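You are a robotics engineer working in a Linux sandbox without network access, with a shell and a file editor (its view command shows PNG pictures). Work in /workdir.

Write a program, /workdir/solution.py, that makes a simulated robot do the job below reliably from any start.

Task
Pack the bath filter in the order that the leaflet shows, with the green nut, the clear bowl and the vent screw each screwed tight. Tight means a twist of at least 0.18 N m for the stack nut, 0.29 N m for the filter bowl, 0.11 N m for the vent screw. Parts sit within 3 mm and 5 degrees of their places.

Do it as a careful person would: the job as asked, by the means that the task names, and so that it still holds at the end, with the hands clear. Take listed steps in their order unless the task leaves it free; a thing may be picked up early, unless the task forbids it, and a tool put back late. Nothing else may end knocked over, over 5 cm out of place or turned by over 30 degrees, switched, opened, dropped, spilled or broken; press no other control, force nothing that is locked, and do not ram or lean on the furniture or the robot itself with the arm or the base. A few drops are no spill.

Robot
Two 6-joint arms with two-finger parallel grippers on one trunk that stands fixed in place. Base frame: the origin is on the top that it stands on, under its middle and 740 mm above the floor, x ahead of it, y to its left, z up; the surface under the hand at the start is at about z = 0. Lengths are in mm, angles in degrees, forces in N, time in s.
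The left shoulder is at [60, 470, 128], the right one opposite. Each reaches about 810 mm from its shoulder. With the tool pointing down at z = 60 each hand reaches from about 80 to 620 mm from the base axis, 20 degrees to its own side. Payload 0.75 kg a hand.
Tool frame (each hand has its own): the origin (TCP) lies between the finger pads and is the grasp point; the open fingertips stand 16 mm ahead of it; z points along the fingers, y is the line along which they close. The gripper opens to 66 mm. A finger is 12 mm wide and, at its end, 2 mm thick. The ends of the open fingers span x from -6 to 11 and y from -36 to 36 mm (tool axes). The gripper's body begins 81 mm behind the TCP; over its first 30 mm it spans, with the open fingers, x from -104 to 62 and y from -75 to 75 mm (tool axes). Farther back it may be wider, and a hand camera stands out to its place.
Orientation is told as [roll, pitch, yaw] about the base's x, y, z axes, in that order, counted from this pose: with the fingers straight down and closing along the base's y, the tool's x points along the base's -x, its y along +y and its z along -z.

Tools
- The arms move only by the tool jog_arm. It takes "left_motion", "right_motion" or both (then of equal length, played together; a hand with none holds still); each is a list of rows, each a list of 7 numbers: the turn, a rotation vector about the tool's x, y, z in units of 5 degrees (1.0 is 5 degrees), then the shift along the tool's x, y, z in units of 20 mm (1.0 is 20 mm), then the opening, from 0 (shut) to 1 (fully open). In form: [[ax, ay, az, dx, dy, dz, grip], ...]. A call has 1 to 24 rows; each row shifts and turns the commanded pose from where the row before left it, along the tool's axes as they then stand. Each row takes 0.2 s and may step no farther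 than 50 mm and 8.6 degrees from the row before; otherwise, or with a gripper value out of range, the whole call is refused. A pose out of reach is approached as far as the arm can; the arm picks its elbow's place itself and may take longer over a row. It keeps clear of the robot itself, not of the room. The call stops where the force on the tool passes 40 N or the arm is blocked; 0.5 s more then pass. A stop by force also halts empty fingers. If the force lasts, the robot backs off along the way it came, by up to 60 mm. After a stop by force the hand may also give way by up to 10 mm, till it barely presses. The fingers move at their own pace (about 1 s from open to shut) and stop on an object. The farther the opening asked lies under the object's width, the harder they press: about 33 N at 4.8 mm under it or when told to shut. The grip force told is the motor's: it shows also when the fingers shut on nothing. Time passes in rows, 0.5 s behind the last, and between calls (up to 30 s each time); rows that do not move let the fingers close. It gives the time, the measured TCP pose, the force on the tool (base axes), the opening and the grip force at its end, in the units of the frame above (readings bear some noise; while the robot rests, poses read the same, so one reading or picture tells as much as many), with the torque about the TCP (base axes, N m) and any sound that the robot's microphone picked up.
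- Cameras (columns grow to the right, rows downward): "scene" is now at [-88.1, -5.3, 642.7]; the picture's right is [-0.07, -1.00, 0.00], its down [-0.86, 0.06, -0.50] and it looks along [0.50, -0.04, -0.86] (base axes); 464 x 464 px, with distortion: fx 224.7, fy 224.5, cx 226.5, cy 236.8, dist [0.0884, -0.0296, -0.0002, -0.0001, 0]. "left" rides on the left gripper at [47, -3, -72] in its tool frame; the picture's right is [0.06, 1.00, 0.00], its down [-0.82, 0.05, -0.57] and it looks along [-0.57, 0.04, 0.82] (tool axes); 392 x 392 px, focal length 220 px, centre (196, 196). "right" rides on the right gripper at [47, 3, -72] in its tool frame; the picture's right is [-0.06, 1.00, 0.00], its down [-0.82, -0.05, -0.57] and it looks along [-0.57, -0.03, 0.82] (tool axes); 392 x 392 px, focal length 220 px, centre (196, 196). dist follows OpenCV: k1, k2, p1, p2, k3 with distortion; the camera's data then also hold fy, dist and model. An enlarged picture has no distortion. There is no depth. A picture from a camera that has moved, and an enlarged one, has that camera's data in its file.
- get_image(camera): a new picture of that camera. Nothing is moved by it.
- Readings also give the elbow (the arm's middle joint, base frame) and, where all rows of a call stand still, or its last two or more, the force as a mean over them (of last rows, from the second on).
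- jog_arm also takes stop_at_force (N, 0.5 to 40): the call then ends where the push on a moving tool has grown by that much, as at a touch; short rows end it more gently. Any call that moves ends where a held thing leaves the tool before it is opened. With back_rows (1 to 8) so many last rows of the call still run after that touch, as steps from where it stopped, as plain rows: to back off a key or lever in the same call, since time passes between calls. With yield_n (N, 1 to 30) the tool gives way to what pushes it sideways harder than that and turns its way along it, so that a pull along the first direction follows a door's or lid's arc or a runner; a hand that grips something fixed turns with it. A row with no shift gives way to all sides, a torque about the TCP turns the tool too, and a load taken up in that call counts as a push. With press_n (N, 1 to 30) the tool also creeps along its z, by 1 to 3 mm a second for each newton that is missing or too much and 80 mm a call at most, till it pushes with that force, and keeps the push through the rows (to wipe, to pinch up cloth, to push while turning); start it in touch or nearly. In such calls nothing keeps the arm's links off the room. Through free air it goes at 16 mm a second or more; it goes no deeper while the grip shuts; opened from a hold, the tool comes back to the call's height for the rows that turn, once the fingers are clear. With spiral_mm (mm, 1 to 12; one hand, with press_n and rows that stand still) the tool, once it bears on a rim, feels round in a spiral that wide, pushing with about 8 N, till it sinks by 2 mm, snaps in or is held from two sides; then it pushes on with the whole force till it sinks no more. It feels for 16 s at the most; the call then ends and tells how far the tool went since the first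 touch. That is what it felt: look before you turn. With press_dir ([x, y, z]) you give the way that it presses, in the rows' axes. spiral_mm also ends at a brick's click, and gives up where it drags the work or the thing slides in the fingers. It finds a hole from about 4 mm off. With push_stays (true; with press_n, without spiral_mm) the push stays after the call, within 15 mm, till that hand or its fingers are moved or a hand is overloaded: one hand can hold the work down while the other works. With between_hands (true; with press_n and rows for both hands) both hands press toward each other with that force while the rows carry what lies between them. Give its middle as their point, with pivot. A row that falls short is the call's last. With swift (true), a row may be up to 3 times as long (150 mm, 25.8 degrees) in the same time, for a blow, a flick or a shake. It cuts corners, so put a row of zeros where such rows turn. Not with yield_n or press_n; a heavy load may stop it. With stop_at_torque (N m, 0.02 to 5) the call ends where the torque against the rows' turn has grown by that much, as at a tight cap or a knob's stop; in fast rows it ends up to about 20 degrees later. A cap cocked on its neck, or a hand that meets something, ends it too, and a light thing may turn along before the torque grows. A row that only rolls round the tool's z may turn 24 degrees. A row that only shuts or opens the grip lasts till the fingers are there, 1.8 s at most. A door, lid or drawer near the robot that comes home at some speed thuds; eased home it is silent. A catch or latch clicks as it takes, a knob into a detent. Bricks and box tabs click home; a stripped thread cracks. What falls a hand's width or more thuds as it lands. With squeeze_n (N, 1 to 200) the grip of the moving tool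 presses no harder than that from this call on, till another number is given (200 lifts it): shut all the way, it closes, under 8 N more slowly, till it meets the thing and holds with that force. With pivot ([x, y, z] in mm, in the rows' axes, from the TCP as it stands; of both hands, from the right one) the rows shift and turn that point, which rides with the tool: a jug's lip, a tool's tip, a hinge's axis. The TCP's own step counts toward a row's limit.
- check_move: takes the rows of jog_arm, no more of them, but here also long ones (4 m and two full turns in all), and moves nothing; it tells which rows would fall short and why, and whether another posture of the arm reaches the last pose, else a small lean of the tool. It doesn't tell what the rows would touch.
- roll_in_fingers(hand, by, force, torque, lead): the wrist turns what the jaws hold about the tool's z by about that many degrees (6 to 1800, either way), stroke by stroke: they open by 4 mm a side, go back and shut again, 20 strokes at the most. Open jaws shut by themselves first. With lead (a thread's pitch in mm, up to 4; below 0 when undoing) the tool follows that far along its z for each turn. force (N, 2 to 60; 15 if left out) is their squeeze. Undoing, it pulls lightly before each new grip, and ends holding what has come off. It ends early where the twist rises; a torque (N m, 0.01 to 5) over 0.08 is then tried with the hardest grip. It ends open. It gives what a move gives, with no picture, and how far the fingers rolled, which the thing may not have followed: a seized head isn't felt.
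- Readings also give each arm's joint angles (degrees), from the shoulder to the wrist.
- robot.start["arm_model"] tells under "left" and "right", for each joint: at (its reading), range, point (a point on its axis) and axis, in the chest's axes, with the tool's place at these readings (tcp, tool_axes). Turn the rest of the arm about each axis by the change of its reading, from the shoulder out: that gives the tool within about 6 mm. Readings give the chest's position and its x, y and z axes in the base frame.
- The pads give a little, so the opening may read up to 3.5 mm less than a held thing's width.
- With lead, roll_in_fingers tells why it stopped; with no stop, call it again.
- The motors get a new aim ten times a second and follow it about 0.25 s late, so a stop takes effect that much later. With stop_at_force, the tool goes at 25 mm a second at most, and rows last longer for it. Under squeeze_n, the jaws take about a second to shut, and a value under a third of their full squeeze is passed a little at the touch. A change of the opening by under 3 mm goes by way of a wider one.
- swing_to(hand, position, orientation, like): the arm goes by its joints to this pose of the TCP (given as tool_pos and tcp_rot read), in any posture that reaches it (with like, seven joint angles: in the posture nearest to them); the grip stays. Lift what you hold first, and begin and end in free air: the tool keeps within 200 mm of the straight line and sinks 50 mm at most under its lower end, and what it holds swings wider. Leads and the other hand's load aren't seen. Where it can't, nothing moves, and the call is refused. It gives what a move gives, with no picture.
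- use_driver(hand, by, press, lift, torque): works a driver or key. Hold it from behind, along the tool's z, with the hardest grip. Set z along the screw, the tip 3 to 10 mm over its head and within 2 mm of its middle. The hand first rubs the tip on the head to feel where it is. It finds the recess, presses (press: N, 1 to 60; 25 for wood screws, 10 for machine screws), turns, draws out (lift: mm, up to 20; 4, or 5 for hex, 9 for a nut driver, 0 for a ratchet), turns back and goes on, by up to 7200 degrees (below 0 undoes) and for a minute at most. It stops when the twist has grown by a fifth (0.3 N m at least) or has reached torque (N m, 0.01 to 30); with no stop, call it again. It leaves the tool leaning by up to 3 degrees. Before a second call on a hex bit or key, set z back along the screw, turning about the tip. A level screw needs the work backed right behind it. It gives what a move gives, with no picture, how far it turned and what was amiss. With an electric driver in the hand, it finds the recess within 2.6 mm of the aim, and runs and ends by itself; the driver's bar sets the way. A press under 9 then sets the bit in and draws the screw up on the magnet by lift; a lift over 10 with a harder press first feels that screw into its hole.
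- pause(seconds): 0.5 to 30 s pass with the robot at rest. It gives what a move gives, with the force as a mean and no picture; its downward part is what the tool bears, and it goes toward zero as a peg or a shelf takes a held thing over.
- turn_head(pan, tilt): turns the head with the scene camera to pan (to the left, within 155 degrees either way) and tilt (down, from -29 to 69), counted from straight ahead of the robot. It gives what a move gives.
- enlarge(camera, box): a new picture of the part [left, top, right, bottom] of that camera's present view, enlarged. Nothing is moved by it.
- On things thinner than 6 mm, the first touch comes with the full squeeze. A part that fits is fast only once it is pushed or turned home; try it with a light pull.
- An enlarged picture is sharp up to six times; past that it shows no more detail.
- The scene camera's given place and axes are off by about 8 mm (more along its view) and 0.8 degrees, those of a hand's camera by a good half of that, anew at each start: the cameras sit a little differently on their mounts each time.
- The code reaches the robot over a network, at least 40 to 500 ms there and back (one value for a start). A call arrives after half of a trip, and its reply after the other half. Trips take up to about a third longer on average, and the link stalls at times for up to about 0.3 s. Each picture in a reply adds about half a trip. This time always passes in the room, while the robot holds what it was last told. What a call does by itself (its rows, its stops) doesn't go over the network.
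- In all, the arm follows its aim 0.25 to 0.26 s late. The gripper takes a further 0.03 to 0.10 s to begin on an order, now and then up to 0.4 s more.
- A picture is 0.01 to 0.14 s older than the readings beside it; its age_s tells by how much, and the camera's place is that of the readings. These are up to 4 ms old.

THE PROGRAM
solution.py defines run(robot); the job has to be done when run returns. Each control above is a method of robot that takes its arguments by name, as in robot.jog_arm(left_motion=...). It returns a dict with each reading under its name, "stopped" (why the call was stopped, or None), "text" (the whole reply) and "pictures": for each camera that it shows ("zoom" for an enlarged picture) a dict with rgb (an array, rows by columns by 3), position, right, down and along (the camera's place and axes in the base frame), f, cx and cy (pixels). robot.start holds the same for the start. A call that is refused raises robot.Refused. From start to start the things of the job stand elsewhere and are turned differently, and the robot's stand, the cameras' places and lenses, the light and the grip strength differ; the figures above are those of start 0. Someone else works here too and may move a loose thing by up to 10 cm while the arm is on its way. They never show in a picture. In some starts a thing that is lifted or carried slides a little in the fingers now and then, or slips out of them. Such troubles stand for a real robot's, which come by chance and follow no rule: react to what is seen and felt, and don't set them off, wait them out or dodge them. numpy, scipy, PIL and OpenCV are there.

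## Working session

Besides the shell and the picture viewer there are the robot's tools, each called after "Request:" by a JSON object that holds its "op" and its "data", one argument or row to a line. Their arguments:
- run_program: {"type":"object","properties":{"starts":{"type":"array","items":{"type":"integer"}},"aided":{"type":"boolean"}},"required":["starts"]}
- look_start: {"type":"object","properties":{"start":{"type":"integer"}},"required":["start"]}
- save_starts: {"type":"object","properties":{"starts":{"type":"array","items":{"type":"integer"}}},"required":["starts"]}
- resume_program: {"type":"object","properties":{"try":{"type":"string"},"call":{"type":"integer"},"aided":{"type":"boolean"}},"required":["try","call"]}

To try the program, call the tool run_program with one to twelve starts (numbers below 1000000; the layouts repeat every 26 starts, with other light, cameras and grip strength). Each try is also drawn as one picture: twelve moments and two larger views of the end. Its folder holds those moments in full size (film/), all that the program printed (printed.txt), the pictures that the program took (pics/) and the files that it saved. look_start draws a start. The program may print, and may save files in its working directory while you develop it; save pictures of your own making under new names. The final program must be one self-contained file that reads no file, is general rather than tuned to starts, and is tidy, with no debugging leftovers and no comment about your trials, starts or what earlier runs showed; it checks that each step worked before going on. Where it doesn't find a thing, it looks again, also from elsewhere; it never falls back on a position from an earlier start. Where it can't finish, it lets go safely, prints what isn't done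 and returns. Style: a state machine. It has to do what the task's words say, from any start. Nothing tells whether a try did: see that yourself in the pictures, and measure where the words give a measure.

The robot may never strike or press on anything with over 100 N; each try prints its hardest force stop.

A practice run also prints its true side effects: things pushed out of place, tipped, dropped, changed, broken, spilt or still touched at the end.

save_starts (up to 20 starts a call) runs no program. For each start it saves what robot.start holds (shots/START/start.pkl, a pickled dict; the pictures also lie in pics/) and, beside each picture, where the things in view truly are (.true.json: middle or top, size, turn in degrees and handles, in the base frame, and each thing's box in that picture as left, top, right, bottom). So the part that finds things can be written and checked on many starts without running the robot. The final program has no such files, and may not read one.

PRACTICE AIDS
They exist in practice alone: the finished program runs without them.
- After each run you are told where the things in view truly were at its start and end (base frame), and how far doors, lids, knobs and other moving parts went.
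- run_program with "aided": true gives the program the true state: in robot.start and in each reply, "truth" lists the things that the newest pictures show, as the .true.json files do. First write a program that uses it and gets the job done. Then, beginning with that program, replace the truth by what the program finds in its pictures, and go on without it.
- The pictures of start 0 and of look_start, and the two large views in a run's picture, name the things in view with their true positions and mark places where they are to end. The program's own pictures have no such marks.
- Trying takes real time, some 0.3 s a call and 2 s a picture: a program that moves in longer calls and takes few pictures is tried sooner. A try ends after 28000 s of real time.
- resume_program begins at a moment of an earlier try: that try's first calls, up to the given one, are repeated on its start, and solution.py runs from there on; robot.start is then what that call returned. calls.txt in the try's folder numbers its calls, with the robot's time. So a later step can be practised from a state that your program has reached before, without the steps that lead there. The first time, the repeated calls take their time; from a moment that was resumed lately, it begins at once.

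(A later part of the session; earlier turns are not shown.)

Request:
{"op": "run_program", "data": {
  "starts": [6,1,5]
}}

```text
start 6: the program ran to its end; ended at 1403 s after 786 calls; force stops 1, the hardest at 40 N; side effects: none; picture: runs/034_start6/film.png
truly, at the start (base frame, mm): seal ring middle [475.0, 150.0, 14.0], turned -90.0 degrees; grid disc middle [382.0, 175.0, 4.0], turned -40.0 degrees; felt pad middle [256.0, -268.0, 4.0], turned 136.0 degrees; grid disc middle [160.0, 221.0, 4.0], turned 114.0 degrees; carbon pad middle [71.0, -84.0, 4.0], turned -42.0 degrees; grid disc middle [129.0, 102.0, 4.0], turned 122.0 degrees; felt pad middle [232.0, -140.0, 4.0], turned -121.0 degrees; grid disc middle [151.0, -71.0, 4.0], turned -59.0 degrees; carbon pad middle [442.0, -98.0, 4.0], turned -22.0 degrees; grid disc middle [239.0, 184.0, 4.0], turned -74.0 degrees; felt pad middle [222.0, 22.0, 4.0], turned -3.0 degrees; press disc middle [454.0, -207.0, 4.0], turned 39.0 degrees; stack nut middle [484.0, 253.0, 7.0], turned 111.0 degrees; filter bowl middle [349.0, -249.0, 65.0], turned 112.0 degrees; vent screw middle [277.0, 87.0, 11.0], turned -51.0 degrees; trial strip middle [367.0, 347.0, 14.0], turned -95.0 degrees
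truly, at the end (base frame, mm): seal ring middle [364.0, 0.0, 32.0], turned -71.0 degrees; felt pad middle [365.0, 0.0, 120.0], turned 126.0 degrees; carbon pad middle [365.0, 0.0, 104.0], turned -55.0 degrees; press disc middle [365.0, -1.0, 127.0], turned -9.0 degrees; stack nut middle [365.0, 0.0, 138.0], turned -82.0 degrees; filter bowl middle [365.0, 0.0, 99.0], turned 108.0 degrees; vent screw middle [277.0, 87.0, 11.0], turned -51.0 degrees; rectifier middle [285.0, -635.0, 59.0], turned -90.0 degrees; thumb nut middle [235.0, 430.0, 7.0], turned -90.0 degrees; trial strip middle [299.0, 342.0, 14.0], turned -93.0 degrees; trial strip middle [265.0, 342.0, 14.0], turned -93.0 degrees; trial strip middle [333.0, 345.0, 14.0], turned -89.0 degrees; trial strip middle [367.0, 347.0, 14.0], turned -95.0 degrees; trial strip middle [401.0, 347.0, 14.0], turned -95.0 degrees; black plug middle [158.0, -580.0, 6.0], turned -90.0 degrees; trial strip middle [435.0, 347.0, 14.0], turned -90.0 degrees
Not done: filter bowl, vent screw
ended at step 13

start 1: the program ran to its end; ended at 502 s after 347 calls; force stops 0; side effects: none; picture: runs/034_start1/film.png
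truly, at the start (base frame, mm): seal ring middle [425.0, 0.0, 14.0], turned -90.0 degrees; grid disc middle [494.0, 132.0, 4.0], turned 112.0 degrees; felt pad middle [132.0, -92.0, 4.0], turned 54.0 degrees; grid disc middle [285.0, 20.0, 4.0], turned 83.0 degrees; carbon pad middle [267.0, -48.0, 4.0], turned 95.0 degrees; grid disc middle [364.0, 89.0, 4.0], turned 127.0 degrees; felt pad middle [44.0, -340.0, 4.0], turned 151.0 degrees; grid disc middle [197.0, 88.0, 4.0], turned -84.0 degrees; carbon pad middle [426.0, -99.0, 4.0], turned 149.0 degrees; grid disc middle [389.0, -270.0, 4.0], turned 36.0 degrees; felt pad middle [211.0, -401.0, 4.0], turned 52.0 degrees; press disc middle [277.0, -294.0, 4.0], turned 27.0 degrees; stack nut middle [229.0, -127.0, 7.0], turned -9.0 degrees; filter bowl middle [310.0, -415.0, 65.0], turned 109.0 degrees; vent screw middle [391.0, -346.0, 11.0], turned 66.0 degrees; trial rack middle [305.0, 430.0, 70.0], turned -90.0 degrees
truly, at the end (base frame, mm): seal ring middle [315.0, -151.0, 32.0], turned -113.0 degrees; grid disc middle [494.0, 132.0, 4.0], turned 112.0 degrees; felt pad middle [315.0, -150.0, 56.0], turned 29.0 degrees; grid disc middle [314.0, -150.0, 64.0], turned 72.0 degrees; carbon pad middle [315.0, -150.0, 72.0], turned 80.0 degrees; grid disc middle [364.0, 89.0, 4.0], turned 127.0 degrees; felt pad middle [44.0, -340.0, 4.0], turned 151.0 degrees; grid disc middle [315.0, -150.0, 80.0], turned -106.0 degrees; carbon pad middle [426.0, -99.0, 4.0], turned 149.0 degrees; grid disc middle [316.0, -150.0, 48.0], turned 57.0 degrees; felt pad middle [211.0, -401.0, 4.0], turned 52.0 degrees; press disc middle [277.0, -294.0, 4.0], turned 27.0 degrees; stack nut middle [229.0, -127.0, 7.0],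 turned -9.0 degrees; filter bowl middle [310.0, -415.0, 65.0], turned 109.0 degrees; vent screw middle [391.0, -346.0, 11.0], turned 66.0 degrees; trial rack middle [305.0, 430.0, 70.0], turned -90.0 degrees
Not done: felt pad, grid disc, carbon pad, grid disc, felt pad, press disc, stack nut, filter bowl, vent screw
ended at step 6

start 5: the program ran to its end; ended at 1268 s after 723 calls; force stops 1, the hardest at 40 N; side effects: none; picture: runs/034_start5/film.png
truly, at the start (base frame, mm): seal ring middle [475.0, 100.0, 14.0], turned -90.0 degrees; grid disc middle [435.0, 205.0, 4.0], turned 85.0 degrees; felt pad middle [490.0, -81.0, 4.0], turned -17.0 degrees; grid disc middle [278.0, 120.0, 4.0], turned -161.0 degrees; carbon pad middle [103.0, -144.0, 4.0], turned 110.0 degrees; grid disc middle [140.0, 179.0, 4.0], turned -75.0 degrees; felt pad middle [332.0, -257.0, 4.0], turned -113.0 degrees; grid disc middle [267.0, 28.0, 4.0], turned -24.0 degrees; carbon pad middle [399.0, -138.0, 4.0], turned 28.0 degrees; grid disc middle [488.0, 15.0, 4.0], turned 159.0 degrees; felt pad middle [176.0, -25.0, 4.0], turned -167.0 degrees; press disc middle [251.0, -214.0, 4.0], turned 81.0 degrees; stack nut middle [178.0, -130.0, 7.0], turned -68.0 degrees; filter bowl middle [474.0, -224.0, 65.0], turned -76.0 degrees; vent screw middle [319.0, -179.0, 11.0], turned 59.0 degrees; trial strip middle [265.0, 292.0, 14.0], turned -93.0 degrees
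truly, at the end (base frame, mm): seal ring middle [365.0, -50.0, 32.0], turned -69.0 degrees; grid disc middle [365.0, -50.0, 96.0], turned 55.0 degrees; felt pad middle [365.0, -50.0, 88.0], turned -7.0 degrees; grid disc middle [365.0, -50.0, 112.0], turned -178.0 degrees; carbon pad middle [365.0, -50.0, 72.0], turned 76.0 degrees; grid disc middle [365.0, -49.0, 80.0], turned -104.0 degrees; felt pad middle [365.0, -50.0, 120.0], turned -107.0 degrees; grid disc middle [366.0, -50.0, 48.0], turned -38.0 degrees; carbon pad middle [365.0, -50.0, 104.0], turned -14.0 degrees; grid disc middle [365.0, -50.0, 64.0], turned 166.0 degrees; felt pad middle [366.0, -50.0, 56.0], turned 166.0 degrees; press disc middle [365.0, -50.0, 127.0], turned 74.0 degrees; stack nut middle [365.0, -50.0, 138.0], turned 110.0 degrees; filter bowl middle [365.0, -50.0, 99.0], turned -75.0 degrees; vent screw middle [365.0, -50.0, 168.0], turned -26.0 degrees; trial rack middle [355.0, 530.0, 70.0], turned -90.0 degrees
The filter is packed, and its nut, bowl and vent screw are tight.
ended at step 15
```

```bash
cd /workdir; grep -v -E "  (sink|centre|regrip)|== |rod \[v|placed \[v" runs/034_start5/log.txt | cut -c1-140 | awk 'NR>1' | tail -118
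```

```text
 282  418.6 choose carbon pad right [276.75 118.83   4.  ] 5.89 69.79 24.00 False
 285    0.0 look ([ 3.81  4.32 -6.92], 1.00, 0.17) () [v43]
 294    0.0 search ((grid, [278. 124.]), (felt, [ 336. -252.]), (carb, [ 402. -133.]), (pres, [ 255. -210.]), (stac, [ 181. -128.]), (vent, 
 294    0.0 choose carbon pad right [ 401.87 -132.8     4.  ] 4.93 84.61 0.00 True
 296    0.0 look ([0.97 0.09 0.43], 1.00, 1.00) () [v45]
 298    0.0 rod ([ 0.02 -0.28 -0.18], 1.00, 0.91) [v46]
 300  447.0 shut 39.80 [-1.42 -0.56  0.09]
 301  448.4 aside [155. -50.   4.] 77.25
 308  459.6 choose carbon pad right [156.17 -50.41   4.  ] 8.00 77.09 24.00 False
 310    0.0 look ([ 0.09 -2.16 -2.72], 1.00, 1.00) () [v47]
 312    0.0 rod ([ 0.86  1.43 -2.95], 1.00, 0.95) [v48]
 315  467.5 shut 37.80 [-0.81 -0.18 -0.15]
 322    0.0   error right [-0.04  0.03  0.34]
 322    0.0   error left [-0.81 -0.48 -0.82]
 322    0.0 held 37.80 ([ 4.51 -0.11 -4.08], 0.83, 0.69, 0.64)
 326  482.0 entered [0.97 0.19 6.26]
 333    0.0 placed ([ 0.46  0.64 -1.06], 0.00, 1.00, 0.96)
 334  490.5 choose grid disc right [278.27 123.56   4.  ] 8.00 69.81 24.00 False
 337    0.0 look ([ 1.31  0.61 -2.07], 1.00, 0.96) () [v52]
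 339    0.0 rod ([ 0.63  1.09 -1.99], 1.00, 0.78) [v53]
 341  503.4 shut 40.60 [-5.41  2.15  1.62]
 348    0.0   error right [ 0.22 -0.18  0.25]
 348    0.0   error left [-1.03 -0.6  -0.75]
 348    0.0 held 40.60 ([ 1.26 -0.64 -0.35], 1.60, 0.69, 0.57)
 356  521.8 entered [0.52 0.63 7.22]
 363    0.0 placed ([ 0.07  0.3  -1.11], 0.00, 1.00, 0.85)
 364  529.8 choose felt pad right [ 336.35 -252.3     4.  ] 8.00 38.23 24.00 False
 367    0.0 look ([ 1.09 -0.72  0.38], 1.00, 1.00) () [v57]
 369    0.0 rod ([-0.23 -0.41  0.39], 1.00, 0.87) [v58]
 374  544.0 shut 38.10 [-0.04 -0.14 -1.15]
 381    0.0   error right [ 0.16 -0.13  0.02]
 381    0.0   error left [-0.78 -0.45 -0.64]
 381    0.0 held 38.10 ([ 2.42 -1.23 -2.01], 1.52, 0.67, 0.82)
 389  562.2 entered [0.59 0.27 6.81]
 394    0.0 placed ([ 0.36  0.78 -0.2 ], 0.00, 1.00, 0.85)
 395  568.3 choose press disc right [ 254.98 -210.31    4.  ] 8.00 53.10 24.00 False
 398    0.0 look ([ 1.15 -0.49 -0.9 ], 1.00, 0.96) () [v62]
 400    0.0 rod ([ 0.9   0.86 -1.73], 1.00, 0.80) [v63]
 402  579.6 shut 37.90 [ 0.13 -1.45  0.47]
 409    0.0   error right [-0.06  0.05 -0.15]
 409    0.0   error left [-0.9  -0.52 -0.78]
 409    0.0 held 37.90 ([ 2.14 -0.76 -0.45], 1.05, 0.66, 0.64)
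 412  593.5 entered [0.97 0.29 5.77]
 417    0.0 placed ([ 1.16  1.36 -2.1 ], 0.00, 1.00, 0.90)
 418  599.4 choose stack nut right [ 180.53 -127.75    9.  ] 8.00 70.60 0.00 False
 421    0.0 look ([ 0.94  0.13 -2.93], 1.00, 0.98) () [v67]
 423    0.0 rod ([ 0.36  0.38 -1.77], 1.00, 0.90) [v68]
 425  610.3 shut 26.90 [-0.    0.06  2.01]
 432    0.0   error right [-0.44  0.38 -0.73]
 432    0.0   error left [-0.73 -0.42 -0.8 ]
 432    0.0 held 26.90 ([ 0.23  0.44 -0.16], 1.20, 0.62, 0.54)
 436  625.7 entered [ 0.29 -0.74  6.96]
 438  632.2 started 149.64 7.41 [-0.09 -0.46  7.41] True 0.06
 449  660.1 stroke 140.15 149.84 0.02 24.80 [ -0.71  -2.08 166.15]
 460  690.0 stroke 139.11 149.74 0.07 25.00 [ -0.54   0.86 161.43]
 471  720.6 stroke 138.06 149.71 0.05 25.90 [ -0.72  -1.65 162.89]
 482  748.1 stroke 137.02 149.41 0.07 25.00 [ -0.17   1.86 161.72]
 493  776.3 stroke 135.98 149.60 0.07 24.80 [ -0.63  -0.74 161.62]
 504  803.9 stroke 134.94 149.47 0.03 25.90 [ -0.54  -1.3  157.45]
 515  833.2 stroke 133.90 149.09 0.04 25.00 [ -0.34   0.7  157.54]
 525 STOP jog_arm stopped in row 13 (right hand): the torque grew by the amount asked; the commanded pose is now the measured one
 525  855.3 stroke 133.60 -63.02 -0.29 26.90 [ -0.85   0.2  156.6 ]
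 527  857.4   twist -61.83 0.39 26.90
 528  858.6   twist -60.55 0.33 26.90
 529  859.8   twist -59.04 0.33 26.90
 530  861.0   twist -57.47 0.30 26.90
 531  862.3   twist -55.79 0.30 26.90
 532  863.5   twist -53.82 0.23 26.70
 533  864.7   twist -50.94 0.10 26.40
 534  865.9   twist -46.95 -0.00 25.80
 535 STOP jog_arm stopped in row 3 (right hand): the torque grew by the amount asked; the commanded pose is now the measured one
 535  867.1 stroke 133.56 -36.90 -0.35 25.00 [ -0.29  -2.32 157.05]
 537  869.2   twist -35.42 0.37 25.00
 538  870.5   twist -34.30 0.38 25.00
 539  871.7   twist -33.25 0.44 25.00
 547    0.0 placed ([-0.32  0.92 -0.08], 0.00, 0.93, 0.72)
 548  878.8 choose filter bowl right [ 481.37 -218.72   65.  ] 8.00 30.81 24.00 False
 551    0.0 look ([-0.76  1.63 -2.72], 0.35, 1.00) ((carbon pad, [ 539.84 -180.14    4.  ])) [v73]
 551    0.0 choose filter bowl right [ 479.27 -217.93   65.  ] 8.00 31.01 24.00 False
 553    0.0 look ([ 1.7   0.62 -2.75], 0.35, 0.96) () [v74]
 555    0.0 rod ([-0.99 -0.74  1.31], 0.63, 0.57) [v75]
 559  895.3 shut 53.40 [ 0.81  0.63 -1.08]
 566    0.0   error right None
 566    0.0   error left [-0.7  -0.42 -0.13]
 566    0.0 held 53.40 ([-0.81 -0.31  2.82], 0.89, 0.60, 0.42)
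 569  910.0 entered [ 0.76 -0.02  7.11]
 578 STOP jog_arm stopped in row 10 (right hand): the torque grew by the amount asked; the commanded pose is now the measured one
 578  930.5 stroke 42.43 -81.78 -0.09 53.40 [ -1.22   1.29 140.57]
 580  932.8   twist -77.98 0.09 53.40
 582  939.9 stroke 40.54 149.30 0.07 53.40 [ -0.6   -1.2  138.68]
 591  969.2 stroke 38.04 149.19 0.08 53.40 [ -0.19   0.7  137.95]
 601  999.0 stroke 35.54 148.99 0.05 53.40 [ -0.26   0.22 135.16]
 611 STOP jog_arm stopped in row 6 (right hand): the torque grew by the amount asked; the commanded pose is now the measured one
 611 1030.0 stroke 34.00 53.22 -0.42 53.60 [  0.16  -0.05 131.34]
 613 1032.3   twist 53.70 0.70 53.60
 621    0.0 placed ([ 0.31 -0.11  0.16], 0.00, 0.47, 0.44)
 622 1039.7 choose vent screw right [ 321.88 -174.92   14.  ] 7.83 38.41 0.00 False
 625    0.0 look ([ 2.23  0.41 -4.69], 1.00, 0.88) () [v80]
 627    0.0 rod ([ 1.37  0.05 -3.88], 1.00, 0.81) [v81]
 630 1052.3 shut 22.10 [-0.36  0.9  -0.26]
 637    0.0   error right [ 0.21 -0.19 -2.3 ]
 637    0.0   error left None
 637    0.0 held 22.10 ([-4.29 -0.82  6.63], 23.67, 0.44, 0.44)
 643 1069.0 entered [ 0.21 -0.72  0.  ]
 646 STOP jog_arm stopped in row 3 (right hand): the force on the tool passed its limit at 40 N (the readings are from after the stop); the 
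 646 1076.9 started 149.55 0.57 [ 0.61 -0.55  0.64] True 0.04
 656 1104.3 stroke 162.59 149.64 0.05 22.40 [ -0.51   0.53 184.91]
 666 1131.5 stroke 161.54 149.99 0.05 22.20 [ -0.72   1.01 186.91]
 675 1156.5 stroke 160.50 149.88 0.01 22.20 [ -0.64   0.66 184.38]
 685 1182.9 stroke 159.46 149.48 0.06 22.40 [ -0.44   0.29 182.09]
 696 1210.7 stroke 158.42 149.71 0.04 22.20 [ -0.61  -0.6  179.32]
 707 STOP jog_arm stopped in row 16 (right hand): the torque grew by the amount asked; the commanded pose is now the measured one
 707 1245.0 stroke 157.56 99.61 -0.26 22.20 [ -0.72   0.36 182.12]
 709 1247.1   twist 101.19 0.22 22.20
 710 1248.3   twist 103.01 0.26 22.20
 711 1249.5   twist 104.83 0.22 22.20
 712 1250.7   twist 106.14 0.31 22.20
 720    0.0 placed ([ 0.35  0.44 -0.26], 0.00, 1.00, 0.47)
```

```bash
cd /workdir; wc -l src/*.py; cat src/g_job.py
```

```text
  131 src/a_geometry.py
  586 src/b_vision.py
  185 src/c_calib.py
  172 src/d_world.py
  140 src/e_arm.py
  180 src/f_plan.py
  573 src/g_job.py
   13 src/h_run.py
 1980 total
# ---------------------------------------------------------------------------- the job


class Cameras:
    """Takes pictures and places them by the calibration."""

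    def __init__(self, robot, arms):
        self.robot, self.arms = robot, arms
        self.models = {"scene": SceneModel(), **{hand: arm.model for hand, arm in arms.items()}}
        self.bench = dict.fromkeys(self.models, np.full(3, 140.0))

    def placed(self, picture, camera):
        view = View(picture, camera, self.arms.get(camera))
        self.models[camera].place(view)
        return view

    def picture(self, camera):
        reply = self.robot.get_image(camera=camera)
        view = self.placed(reply["pictures"][camera], camera)
        if view.joints is not None:
            self.arms[camera].q = view.joints
        colour = view.bench_colour()
        if colour is not None:
            self.bench[camera] = colour
        view.balance(self.bench[camera])
        return view

    def closer(self, view, point, radius):
        """An enlarged picture of what lies within `radius` of the point in that view."""
        half = int(np.clip(radius * view.pixels_per_mm(point), view.size / 12, view.size / 2))
        u, v = np.clip(view.project(point), half, view.size - half).astype(int).tolist()
        reply = self.robot.enlarge(camera=view.camera, box=[u - half, v - half, u + half, v + half])
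        zoom = self.placed(reply["pictures"]["zoom"], view.camera)
        if zoom.joints is not None:
            zoom.joints = view.joints
            self.models[view.camera].place(zoom)
            zoom.axes = view.axes @ view.told[1].T @ zoom.told[1]
        zoom.balance(view.bench_colour_in(zoom))
        return zoom


# Where the right hand looks from, counted from the head: x, y, z, lean, and the x, y that its camera turns to.
SURVEY = ((-30, -260, 225, 10, -250, -150), (10, -140, 215, -5, -100, 0), (-60, -170, 215, 20, 0, 0),
          (-170, -170, 235, -12, 0, -230), (-220, -90, 215, 8, 100, 0), (-130, -60, 215, 0, 0, 0),
          (-160, 20, 215, 25, 0, 0), (0, -30, 225, 22, -200, 0))


# The offsets at which a part feels for the rod or the hole, one after the other.
FEELERS = [np.zeros(3)] * 2 + [radius * about_z(angle + 30 * (radius > 2))[:, 0]
                               for radius in (1.4, 2.6) for angle in (0, 180, 60, 240, 120, 300)]
STROKE = 150.0
MOST_TRIES = 12


class Job:
    """The state machine. Each state is a method that returns the next one."""

    def __init__(self, robot):
        self.robot = robot
        self.arms = {hand: Arm(robot, hand) for hand in HANDS}
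        self.cameras = Cameras(robot, self.arms)
        self.world = None
        self.done = 0
        self.tries = self.searches = self.pokes = self.strokes = 0
        self.hold = self.heading = self.level = None
        self.aside = self.tight = False
        self.camera_errors = {}

    @property
    def step(self):
        return STEPS[self.done]

    def on_axis(self, level):
        """Where the present part's middle is when its lowest point is at this level on the filter's axis."""
        return self.world.head.centre + (level + ALL_SHAPES[self.step.kind].sole) * UP

    # ------------------------------------------------------------------------ moving

    def other(self, arm):
        return next(other for other in self.arms.values() if other is not arm)

    def go(self, arm, goal, station=None, hold=None):
        """Takes an arm to these joint angles on a free way; tells whether it got there."""
        arm.station = None
        for _ in range(3):
            opening = arm.opening if hold else max(arm.opening, arm.grip * FULL_OPENING)
            if not arm.sweep(route(self.world, arm, goal, opening, hold) if self.world else [goal])["stopped"]:
                arm.station = station
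                return True
            if hold and not self.holding():
                break
        return False

    def park(self, arm):
        if arm.station != "parked":
            self.go(arm, arm.model.joints_for(np.array([280, SHOULDER[arm.hand][1], 320]), leaning(0, 0)), "parked")

    def watch(self, arm):
        """Brings this hand's camera to look at the filter from the side."""
        if arm.station != "watching":
            heading = outward(arm.hand, self.world.head.centre)
            axes = leaning(heading, 44)
            eye = at_height(self.world.head.centre - 265 * about_z(heading)[:, 0], 200)
            arm.grip = 1.0
            self.go(arm, arm.model.joints_for(eye - axes @ arm.model.mount[0], axes), "watching")

    def travel(self, centre, loaded):
        """Takes the hold to `centre`, with the other arm out of the way."""
        self.park(self.other(self.hold.arm))
        return self.go(self.hold.arm, self.hold.joints(centre, self.heading), hold=self.hold if loaded else None)

    def miss(self, goal):
        return goal - self.hold.part_pose()[0]

    def bring(self, goal, step=8.0):
        return self.hold.arm.move(*self.hold.pose(goal, self.heading), step=step)

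    def sink_to(self, goal, step=6.0):
        self.bring(goal, step)
        for _ in range(2):
            miss = self.miss(goal)
            self.log("  sink", miss @ about_z(self.heading))
            if not -4 < miss[2] < -0.8:
                break
            self.hold.arm.nudge(miss * [np.nan, np.nan, 0.9], learn=0.1)

    def centre_on(self, goal, tolerance):
        """Nudges the hold over `goal`, harder while the joints stick."""
        gain = 0.85
        for _ in range(5):
            miss = self.miss(goal)
            self.log("  centre", miss @ about_z(self.heading))
            if norm(miss[:2]) < tolerance:
                break
            self.hold.arm.nudge(miss * [gain, gain, 0.8 if abs(miss[2]) > 2 else np.nan])
            stuck = self.miss(goal)[:2] @ miss[:2] > 0.6 * miss[:2] @ miss[:2]
            gain = gain + 0.6 if stuck else 0.85

    def withdraw(self, way):
        """Draws the open hand up and back from the filter, leaning it as far as its reach demands."""
        arm = self.hold.arm
        p, axes = arm.pose
        pinch = p + PINCH * axes[:, 2] - way * leaning(self.heading, THREADING_LEAN)[:, 2]
        axes = leaning(self.heading, max(least_lean(arm, pinch), angle_between(axes[:, 2], -UP)))
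        arm.move(pinch - PINCH * axes[:, 2], axes)

    def holding(self):
        return self.hold.arm.grip == 0 and abs(self.hold.arm.opening - 2 * self.hold.part.shape.radius + 2.5) < 5

    # ------------------------------------------------------------------------ looking

    def overview(self, pan):
        for arm in self.arms.values():
            self.park(arm)
        self.robot.turn_head(pan=pan, tilt=56)
        whole = self.cameras.picture("scene")
        return whole, [self.cameras.closer(whole, np.array([x, y, 0.0]), 190) for x in (430, 150) for y in (130, -110, -350)]

    def look_around(self, head):
        """Pictures of the whole bench from both hands' cameras."""
        views = []
        for arm, side in zip(self.arms.values(), (1, -1)):
            for x, y, z, lean, look_x, look_y in SURVEY:
                p = head + [x, side * y, z]
                heading = outward(arm.hand, p)
                spin = (heading - bearing([look_x - x, side * (look_y - y)]) + 180) % 360 - 180
                self.go(arm, within_reach(arm.hand, p, leaning(heading, lean, np.clip(spin, -150, 150))))
                views.append(self.cameras.picture(arm.hand))
            self.park(arm)
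        return views

    def close_views(self, point, radius):
        """Enlarged pictures of a place at the filter from the working hand and from the watching one."""
        arm = self.hold.arm
        self.watch(self.other(arm))
        views = [self.cameras.closer(self.cameras.picture(hand), point, radius) for hand in (arm.hand, self.other(arm).hand)]
        stack = [cylinder for cylinder in self.world.fitted if cylinder[0] == SHAPES["press disc"].radius]
        for view in views:
            view.screens = [fingers(*arm.pose, arm.opening),
                            solid([(BOSS_RADIUS - 2, 0, BOSS_TOP - 2), *stack[-1:]], self.world.head.centre)]
        return views

    def landmark(self):
        """The fixed thing nearest to where the present part goes on: its kind and place."""
        centre = self.world.head.centre
        if self.step.kind == "vent screw":
            return "nipple", centre + (self.step.mouth - ALL_SHAPES["nipple"].half) * UP
        if self.step.kind == "filter bowl":
            return "stack nut", centre + (STEPS[self.done - 1].seat + SHAPES["stack nut"].sole) * UP
        return "rod", centre

    def measure(self):
        """Finds the held part from both hands' cameras, set true on a landmark of the filter."""
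        part = self.hold.part
        tall = part.kind == "filter bowl"
        centre, axes = self.hold.part_pose()
        own, side = self.close_views(centre - (part.shape.sole + (-10 if tall else 10)) * UP, 70 if tall else 48)
        for view, reach, trust in ((own, 2.0, [1, 1, 0]), (side, 5.0, [1, 1, 1])):
            view.screens.append(solid(sections(part.kind), centre, axes, 3.0))
            error = camera_error(view, *self.landmark(), self.world.head.axes, reach)
            view.screens.pop()
            self.log("  error", view.camera, error)
            if error is not None:
                self.camera_errors[view.camera] = error * trust
            view.eye = view.eye + self.camera_errors.get(view.camera, 0)
        fit = fit_held(own, side, part.kind, centre, axes, 6 if tall else 21)
        self.log("rod", view=own, fit=[fit, Fit(*self.landmark(), self.world.head.axes, 1, 1)])
        self.log("rod", view=side, fit=[fit, Fit(*self.landmark(), self.world.head.axes, 1, 1)])
        self.log("held", self.hold.arm.opening, fit and ((fit.centre - centre) @ about_z(self.heading), fit.tilt, fit.visible, fit.support))
        return fit

    def fitted_height(self):
        """How far over its seat the present part sits on the filter, or None where it isn't seen there."""
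        kind, seat = self.step.kind, self.on_axis(self.step.seat)
        if kind in STACK:
            views = [self.cameras.picture(self.hold.arm.hand)]
            fit = fit_outline(views, kind, seat, spread=(1, 1, 3))
        else:
            views = self.close_views(self.on_axis(self.step.seat) - (50 * UP if kind == "filter bowl" else 0), 45)
            for view in views:
                view.eye = view.eye + self.camera_errors.get(view.camera, 0)
            fit = fit_on_filter(views, kind, seat, 18)
        for view in views:
            self.log("rod" if kind not in STACK else "placed", view=view, fit=fit)
        self.log("placed", fit and (fit.centre - seat, fit.tilt, fit.visible, fit.support))
        if fit is None or fit.support < 0.4 or (kind in SMALL_SCREWS and wall_colour(views[-1], fit) < 0.3):
            return None
        return fit.centre[2] - seat[2]

    # ------------------------------------------------------------------------ planning

    def working_holds(self, part):
        """The holds in which this part can be put in its place."""
        entry = self.on_axis(self.step.entry)
        leans = {arm: THREADING_LEAN for arm in self.arms.values()}
        if part.kind in SMALL_SCREWS:
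            leans = {arm: least_lean(arm, entry, 29) for arm in leans}
        holds = [fingertip_hold(arm, part, lean) for arm, lean in leans.items() if lean <= max(min(leans.values()) + 2, 5)]
        return [hold for hold in holds if in_range(hold.joints(entry, outward(hold.arm.hand, entry)))]

    def put_down(self):
        """Sets the held part on a free spot from which it can be worked with; tells whether that went well."""
        hold, part = self.hold, self.hold.part
        part.failures = []
        for spot in free_spots(self.world, part, self.world.head.centre - [120, 60, 0])[:40]:
            room, heading = best_heading(self.world, hold, spot)
            if room > 4 and best_grasp(self.world, self.working_holds(Part(part.kind, spot)))[0] > 4:
                break
        else:
            spot = part.centre
            heading = best_heading(self.world, hold, spot)[1]
        if heading is None:
            return False
        self.heading = heading
        self.log("aside", spot, heading)
        if not (self.travel(spot + 45 * UP, loaded=True) and self.holding()):
            return False
        self.bring(spot + 9 * UP)
        self.sink_to(spot + 0.3 * UP)
        part.centre = at_height(hold.part_pose()[0], spot[2])
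        self.world.add(part)
        return self.holding()

    def open_and_rise(self):
        arm = self.hold.arm
        arm.let_go(self.hold.opening)
        arm.move(arm.pose[0] + (self.hold.depth + 20) * UP)

    # ------------------------------------------------------------------------ states: finding and fetching

    def survey(self):
        """Calibrates the cameras and arms on the parts, and maps the bench."""
        self.tries += 1
        if self.tries > 3:
            return self.give_up
        whole, views = self.overview((-15, 5, -30)[self.tries - 1])
        head = find_head(views)
        if head is None:
            return self.survey
        views += self.look_around(at_height(head.centre, 0))
        parts, misfit = calibrate(self.cameras.models, views)
        self.cameras.models["scene"].place(whole)
        head = find_head(views)
        head = head and fit_outline(views, "rod", at_height(head.centre, 0), head.axes, 2.0, (2, 2, 0), yaw=1.0, by_colour=False)
        if head is None or misfit > 1.5:
            return self.survey
        self.world = World(head, leaflet_blocks(whole))
        self.world.parts = [Part(part.kind, part.centre) for part in parts]
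        bowl = find_bowl(views)
        if bowl:
            self.world.parts.append(Part("filter bowl", at_height(bowl.centre, BOWL.middle)))
        self.world.map_clutter(views)
        self.log("misfit", misfit, "head", head.centre, head.support, [(p.kind[:4], p.centre[:2].round()) for p in self.world.parts])
        self.tries = 0
        return self.choose

    def choose(self):
        """Settles which part to fetch with which hand, and whether it has to be set in a better place first."""
        self.tries += 1
        if self.tries > MOST_TRIES:
            return self.give_up
        parts = [part for part in self.world.parts if part.kind == self.step.kind]
        if not parts:
            return self.search
        room, self.heading, self.hold = best_grasp(self.world, [hold for part in parts for hold in self.working_holds(part)])
        self.aside = room < 1.5
        if self.aside:
            others = [fingertip_hold(arm, part, lean, spin, 5) for lean, spin in ((24, 0), (10, 0), (0, 0), (20, 180))
                      for part in parts for arm in self.arms.values()]
            room, self.heading, self.hold = best_grasp(self.world, others)
        self.log("choose", self.step.kind, self.hold.arm.hand, self.hold.part.centre, room, self.heading, self.hold.lean, self.aside)
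        if room < -4:
            self.world.parts.remove(self.hold.part)
            return self.search
        return self.approach

    def search(self):
        """Looks for what isn't where it was: with the scene camera first, then also with the hands'."""
        self.searches += 1
        if self.searches > 5:
            return self.give_up
        whole, views = self.overview((-15, 10, -30)[self.searches % 3])
        if self.searches > 1:
            views += self.look_around(self.world.head.centre)
        for view in views:
            self.world.notice(view)
        bowl = self.step.kind != "vent screw" and find_bowl(views)
        if bowl and norm((bowl.centre - self.world.head.centre)[:2]) > BOX_HALF:
            self.world.parts = [part for part in self.world.parts if part.kind != "filter bowl"]
            self.world.add(Part("filter bowl", at_height(bowl.centre, BOWL.middle)))
        self.log("search", [(p.kind[:4], p.centre[:2].round()) for p in self.world.parts], view=whole)
        return self.choose

    def relocate(self, fit, view):
        """Takes over where a picture from the hand shows the chosen part; gives how far that is from before."""
        part = self.hold.part
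        anchor = (part.shape.half - 4) * UP if part.kind == "filter bowl" else 0
        before, part.centre = part.centre, on_level(view.eye, fit.centre + anchor, (part.centre + anchor)[2]) - anchor
        return norm(part.centre - before)

    def approach(self):
        """Goes over the part and checks that it, and what lies about it, is as planned."""
        hold, arm, part = self.hold, self.hold.arm, self.hold.part
        arm.grip = hold.opening / FULL_OPENING
        planned, known = part.centre, list(self.world.parts)
        if not self.travel(planned + (hold.depth + LOOK_GAP) * UP, loaded=False):
            part.failures.append((arm.hand, self.heading))
            return self.choose
        view = self.cameras.picture(arm.hand)
        self.world.notice(view, around=planned, within=100)
        new = [other for other in self.world.parts if other not in known]
        fit = fit_outline([view], part.kind, part.centre, spread=(6, 6, 3))
        self.log("look", fit and (fit.centre - planned, fit.visible, fit.support), [(p.kind, p.centre) for p in new], view=view, fit=fit)
        if fit is None or fit.support < 0.45:
            self.world.parts.remove(part)
            return self.choose if any(other.kind == part.kind for other in new) else self.search
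        self.relocate(fit, view)
        return self.grasp if norm(part.centre - planned) < 5 and not new else self.choose

    def grasp(self):
        """Looks again from close by, takes the part and lifts it."""
        hold, arm, part = self.hold, self.hold.arm, self.hold.part
        self.bring(part.centre + (hold.depth + 5) * UP)
        view = self.cameras.picture(arm.hand)
        view.screens = [fingers(*view.tool, view.opening)]
        fit = fit_outline([view], part.kind, part.centre, reach=2.5, spread=(3, 3, 1.5), by_colour=False)
        self.log("rod", fit and (fit.centre - part.centre, fit.visible, fit.support), view=view, fit=fit)
        if fit is None or fit.support < 0.45 or self.relocate(fit, view) > 6:
            return self.back_off
        self.sink_to(part.centre)
        self.centre_on(part.centre, 2.0)
        if self.miss(part.centre)[2] < -3.5:
            return self.back_off
        arm.set_opening(0)
        self.log("shut", arm.opening, self.miss(part.centre))
        if not self.holding():
            return self.back_off
        self.bring(part.centre + 45 * UP, 12)
        self.world.parts.remove(part)
        if not self.holding():
            return self.lost
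        return self.set_aside if self.aside else self.carry

    def back_off(self):
        """Gives up this grasp."""
        part = self.hold.part
        self.open_and_rise()
        part.failures.append((self.hold.arm.hand, self.heading))
        if len(part.failures) >= 3:
            self.world.parts.remove(part)
        return self.choose

    def lost(self):
        """The part has left the fingers."""
        self.log("LOST", self.hold.arm.opening, self.hold.arm.pose[0])
        self.hold.arm.let_go(self.hold.opening)
        self.searches = 0
        return self.search

    def set_aside(self):
        if self.put_down():
            self.open_and_rise()
            return self.choose
        return self.give_up if self.holding() else self.lost

    def carry(self):
        entry = self.on_axis(self.step.entry)
        self.heading = outward(self.hold.arm.hand, entry)
        self.pokes, self.camera_errors = 0, {}
        arrived = self.travel(entry, loaded=True)
        if not self.holding():
            return self.lost
        return self.align if arrived else self.set_aside

    # ------------------------------------------------------------------------ states: fitting

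    def align(self):
        """Measures how the part lies in the fingers, just over what it is to go on."""
        hover = self.on_axis(self.step.hover)
        if norm(self.miss(hover)) > 6:
            self.bring(hover)
        fit = self.measure() if self.holding() else None
        if not self.holding():
            return self.release
        if fit and fit.support > 0.45:
            self.hold.correct(fit)
        fit_to_go = in_range(self.hold.joints(self.on_axis(self.step.mouth), self.heading))
        if fit_to_go and self.pokes < len(FEELERS) and (self.step.pitch or self.hold.lean > THREADING_LEAN - 6):
            return self.insert
        self.hold.arm.move(self.hold.arm.pose[0] + max(self.miss(self.on_axis(self.step.entry))[2], 0) * UP)
        return self.set_aside

    def insert(self):
        """Sets the part gently on the rod, the boss, the stack or the hole, and feels whether it goes on."""
        arm, step = self.hold.arm, self.step
        mouth = self.on_axis(step.mouth) + FEELERS[self.pokes] @ about_z(self.heading).T
        self.pokes += 1
        if self.miss(mouth)[2] < -20:
            self.bring(mouth + 14 * UP)
        self.sink_to(mouth + 4 * UP)
        self.centre_on(mouth + 4 * UP, 0.5)
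        arm.nudge(self.miss(mouth - 6.5 * UP), rows=5, learn=0)
        self.log("entered", self.miss(mouth) @ about_z(self.heading))
        if not self.holding():
            return self.release
        if step.kind in SMALL_SCREWS:
            return self.start_thread
        return self.lower if self.miss(mouth)[2] > 2.5 else self.align

    def lower(self):
        """Leads the part down to where it rests."""
        rest = self.on_axis(self.step.rest)
        for offset in FEELERS[1:6]:
            self.sink_to(rest + offset + 0.5 * UP, 7)
            if not self.holding() or self.miss(rest)[2] > -4:
                break
            self.bring(self.hold.part_pose()[0] + 6 * UP)
        self.level, self.strokes, self.tight = self.step.rest + 1, 0, False
        return self.screw if self.step.pitch and self.holding() else self.release

    def start_thread(self):
        """Turns the nut or screw under a light push, and makes sure that it has caught before letting go of it."""
        arm, step = self.hold.arm, self.step
        start = arm.q[5]
        arm.spin(STROKE, 6, drop=step.mouth - step.rest + 3, stop_at_torque=0.3)
        depth = self.miss(self.on_axis(step.mouth))[2]
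        caught = depth > 4
        if not caught and self.holding():
            arm.nudge(np.array([np.nan, np.nan, 6.0]), rows=3, learn=0)
            caught = depth - self.miss(self.on_axis(step.mouth))[2] < 2.5
        self.log("started", arm.q[5], depth, self.miss(self.on_axis(step.mouth)), caught, arm.twist)
        if not self.holding():
            return self.release
        if caught:
            self.level = np.clip(step.mouth - depth, step.rest - 0.5, step.mouth)
            self.strokes, self.tight = 0, False
            return self.screw
        arm.move(arm.pose[0] + 6 * UP)
        arm.spin(start, 8)
        return self.align

    def regrip(self):
        """Lets go, winds the wrist back and grips the part anew, with the tool as upright as the reach allows."""
        arm, kind = self.hold.arm, self.step.kind
        arm.let_go(self.hold.opening)
        pinch = self.world.head.centre + (self.level + SCREW_LEVEL[kind] + FINGERTIP + 0.5 - PINCH) * UP
        axes = leaning(outward(arm.hand, pinch), least_lean(arm, pinch))
        low, high = (arm.model.joints_for(pinch - PINCH * axes[:, 2] + lift * UP, axes) for lift in (0, 4))
        arm.sweep([np.r_[high[:5], arm.q[5]], np.r_[high[:5], -STROKE]])
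        for _ in range(3):
            arm.follow(np.linspace(np.r_[high[:5], -STROKE], np.r_[low[:5], -STROKE], 3))
            p, axes = arm.pose
            miss = pinch - p - PINCH * axes[:, 2]
            self.log("  regrip", miss, arm.q)
            if norm(miss[:2]) < 2 and abs(miss[2]) < 1.8:
                break
        arm.set_opening(0)

    def screw(self):
        """One stroke, which ends where the twist rises."""
        arm, step = self.hold.arm, self.step
        if self.strokes == 0 or arm.q[5] > STROKE - 40:
            self.strokes += 1
            if self.strokes > (step.rest - step.seat) / step.pitch * 180 / STROKE + 4:
                return self.release
            self.regrip()
        if not self.holding():
            return self.release
        start, last_turn = arm.q[5], self.level - step.seat < 1.2 * step.pitch
        drop = min(step.pitch * (STROKE - start) / 360, self.level - step.seat)
        reply = arm.spin(STROKE, 4 if last_turn else 8, drop, stop_at_torque=0.13)
        self.level = max(self.level - step.pitch * (arm.q[5] - start) / 360, step.seat)
        self.log("stroke", self.level, arm.q[5], arm.twist, arm.opening, arm.pose[0] - self.world.head.centre)
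        return self.tighten if reply["stopped"] or arm.twist > 0.15 else self.screw

    def tighten(self):
        """Turns on by little steps until the wrist's torque, less its friction, is well over what counts as tight."""
        arm, needed = self.hold.arm, self.step.twist
        wanted, twists = 1.4 * needed + 0.14, []
        while len(twists) < 10 and arm.q[5] < JOINT_RANGE[1, 5] - 3 and self.holding():
            arm.spin(arm.q[5] + 1.5 + wanted / Arm.ROLL_STIFFNESS, 1.5)
            twists.append(arm.twist)
            self.log("  twist", arm.q[5], arm.twist, arm.opening)
            if twists[-1] >= wanted or max(twists[-2:]) < 0.12:
                break
        self.tight = max(twists, default=0) >= (wanted if len(twists) < 10 else needed + 0.12)
        return self.release if self.tight else self.screw

    def release(self):
        """Opens the fingers and draws the hand back along them."""
        arm = self.hold.arm
        arm.let_go(self.hold.opening)
        if abs(arm.q[5]) > 30:
            arm.spin(0, 8)
        self.withdraw(45)
        return self.inspect

    def inspect(self):
        """Checks that the part sits in its place before the next step begins."""
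        step = self.step
        height = self.fitted_height()
        if height is None:
            self.withdraw(35)
            return self.lost
        if step.pitch and not (self.tight and height < 2.5):
            self.tries += 1
            self.level, self.strokes = step.seat + max(height, 0), 0
            return self.screw if self.tries <= MOST_TRIES else self.give_up
        if height > 4:
            return self.give_up
        middle = self.on_axis(step.seat)[2]
        self.world.fitted += [(radius, 0, middle + high) for radius, _, high in sections(step.kind)]
        self.withdraw(35)
        self.done += 1
        self.tries = self.searches = 0
        self.tight = False
        return self.choose if self.done < len(STEPS) else self.finish

    def finish(self):
        for arm in self.arms.values():
            self.park(arm)
        print("The filter is packed, and its nut, bowl and vent screw are tight.")

    def give_up(self):
        """Sets down what is held, clears the hands and tells what is left."""
        if self.hold and self.hold.arm.grip == 0:
            to_mouth = self.miss(self.on_axis(self.step.mouth))
            if self.holding() and (to_mouth[2] < 0 or norm(to_mouth[:2]) > 5):
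                self.put_down()
            self.open_and_rise()
        for arm in self.arms.values():
            self.park(arm)
        print("Not done:", ", ".join(step.kind for step in STEPS[self.done:]))
```

```bash
cd /workdir; ls runs | tail -8; wc -l runs/034_start*/log.txt; tail -40 runs/034_start6/log.txt | cut -c1-220
```

```text
029_start3
030_start3
031_start3
032_start3
033_start3
034_start1
034_start5
034_start6
  304 runs/034_start1/log.txt
  586 runs/034_start5/log.txt
  534 runs/034_start6/log.txt
 1424 total
 564 STOP jog_arm stopped in row 15 (right hand): the torque grew by the amount asked; the commanded pose is now the measured one
 564  972.9 stroke 39.63 -41.75 -0.08 53.50 [  0.02   0.32 138.65]
 564  972.9 == tighten 13
 566  975.2   twist -37.55 0.05 53.50
 566  975.2 == screw 13
 567  980.6 stroke 38.07 149.54 0.06 53.50 [ -0.38   0.62 137.23]
 567  980.6 == screw 13
 573  995.5   regrip [ 0.69 -0.77 -1.11] [  58.44   47.47   32.95   -1.87   97.19 -150.12]
 576 1008.7 stroke 35.58 149.72 0.04 53.50 [ -0.11  -0.16 135.1 ]
 576 1008.7 == screw 13
 582 1023.8   regrip [ 0.8   0.08 -1.92] [  58.45   47.3    33.59   -1.99   96.9  -150.01]
 583 1025.0   regrip [ 0.63 -0.44  0.66] [  58.41   47.41   33.88   -1.85   96.53 -150.22]
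 587 STOP jog_arm stopped in row 6 (right hand): the torque grew by the amount asked; the commanded pose is now the measured one
 587 1042.5 stroke 34.00 55.87 -0.32 53.50 [ -0.2    0.32 131.46]
 587 1042.5 == tighten 13
 589 1044.8   twist 56.55 0.71 53.50
 589 1044.8 == release 13
 593 1050.6 == inspect 13
 597    0.0 rod [v83]
 597    0.0 rod [v84]
 597    0.0 placed ([-0.13 -0.17  0.29], 0.00, 0.47, 0.33)
 598 1052.7 == lost 13
 598 1052.7 LOST 66.00 [343.69 -27.19 208.81]
 600 1054.3 == search 13
 610    0.0 search ((vent, [275.  87.]), (carb, [ 416. -207.])) [v85]
 610    0.0 == choose 13
 610    0.0 == search 13
 654 1146.8 search ((vent, [275.  87.]), (carb, [ 416. -207.]), (carb, [ 329. -212.])) [v86]
 654 1146.8 == choose 13
 654 1146.8 == search 13
 698 1232.0 search ((vent, [275.  87.]), (carb, [ 416. -207.]), (carb, [ 329. -212.])) [v87]
 698 1232.0 == choose 13
 698 1232.0 == search 13
 742 1317.9 search ((vent, [275.  87.]), (carb, [ 416. -207.]), (carb, [ 329. -212.])) [v88]
 742 1317.9 == choose 13
 742 1317.9 == search 13
 786 1403.2 search ((vent, [275.  87.]), (carb, [ 416. -207.]), (carb, [ 329. -212.])) [v89]
 786 1403.2 == choose 13
 786 1403.2 == search 13
 786 1403.2 == give_up 13
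```

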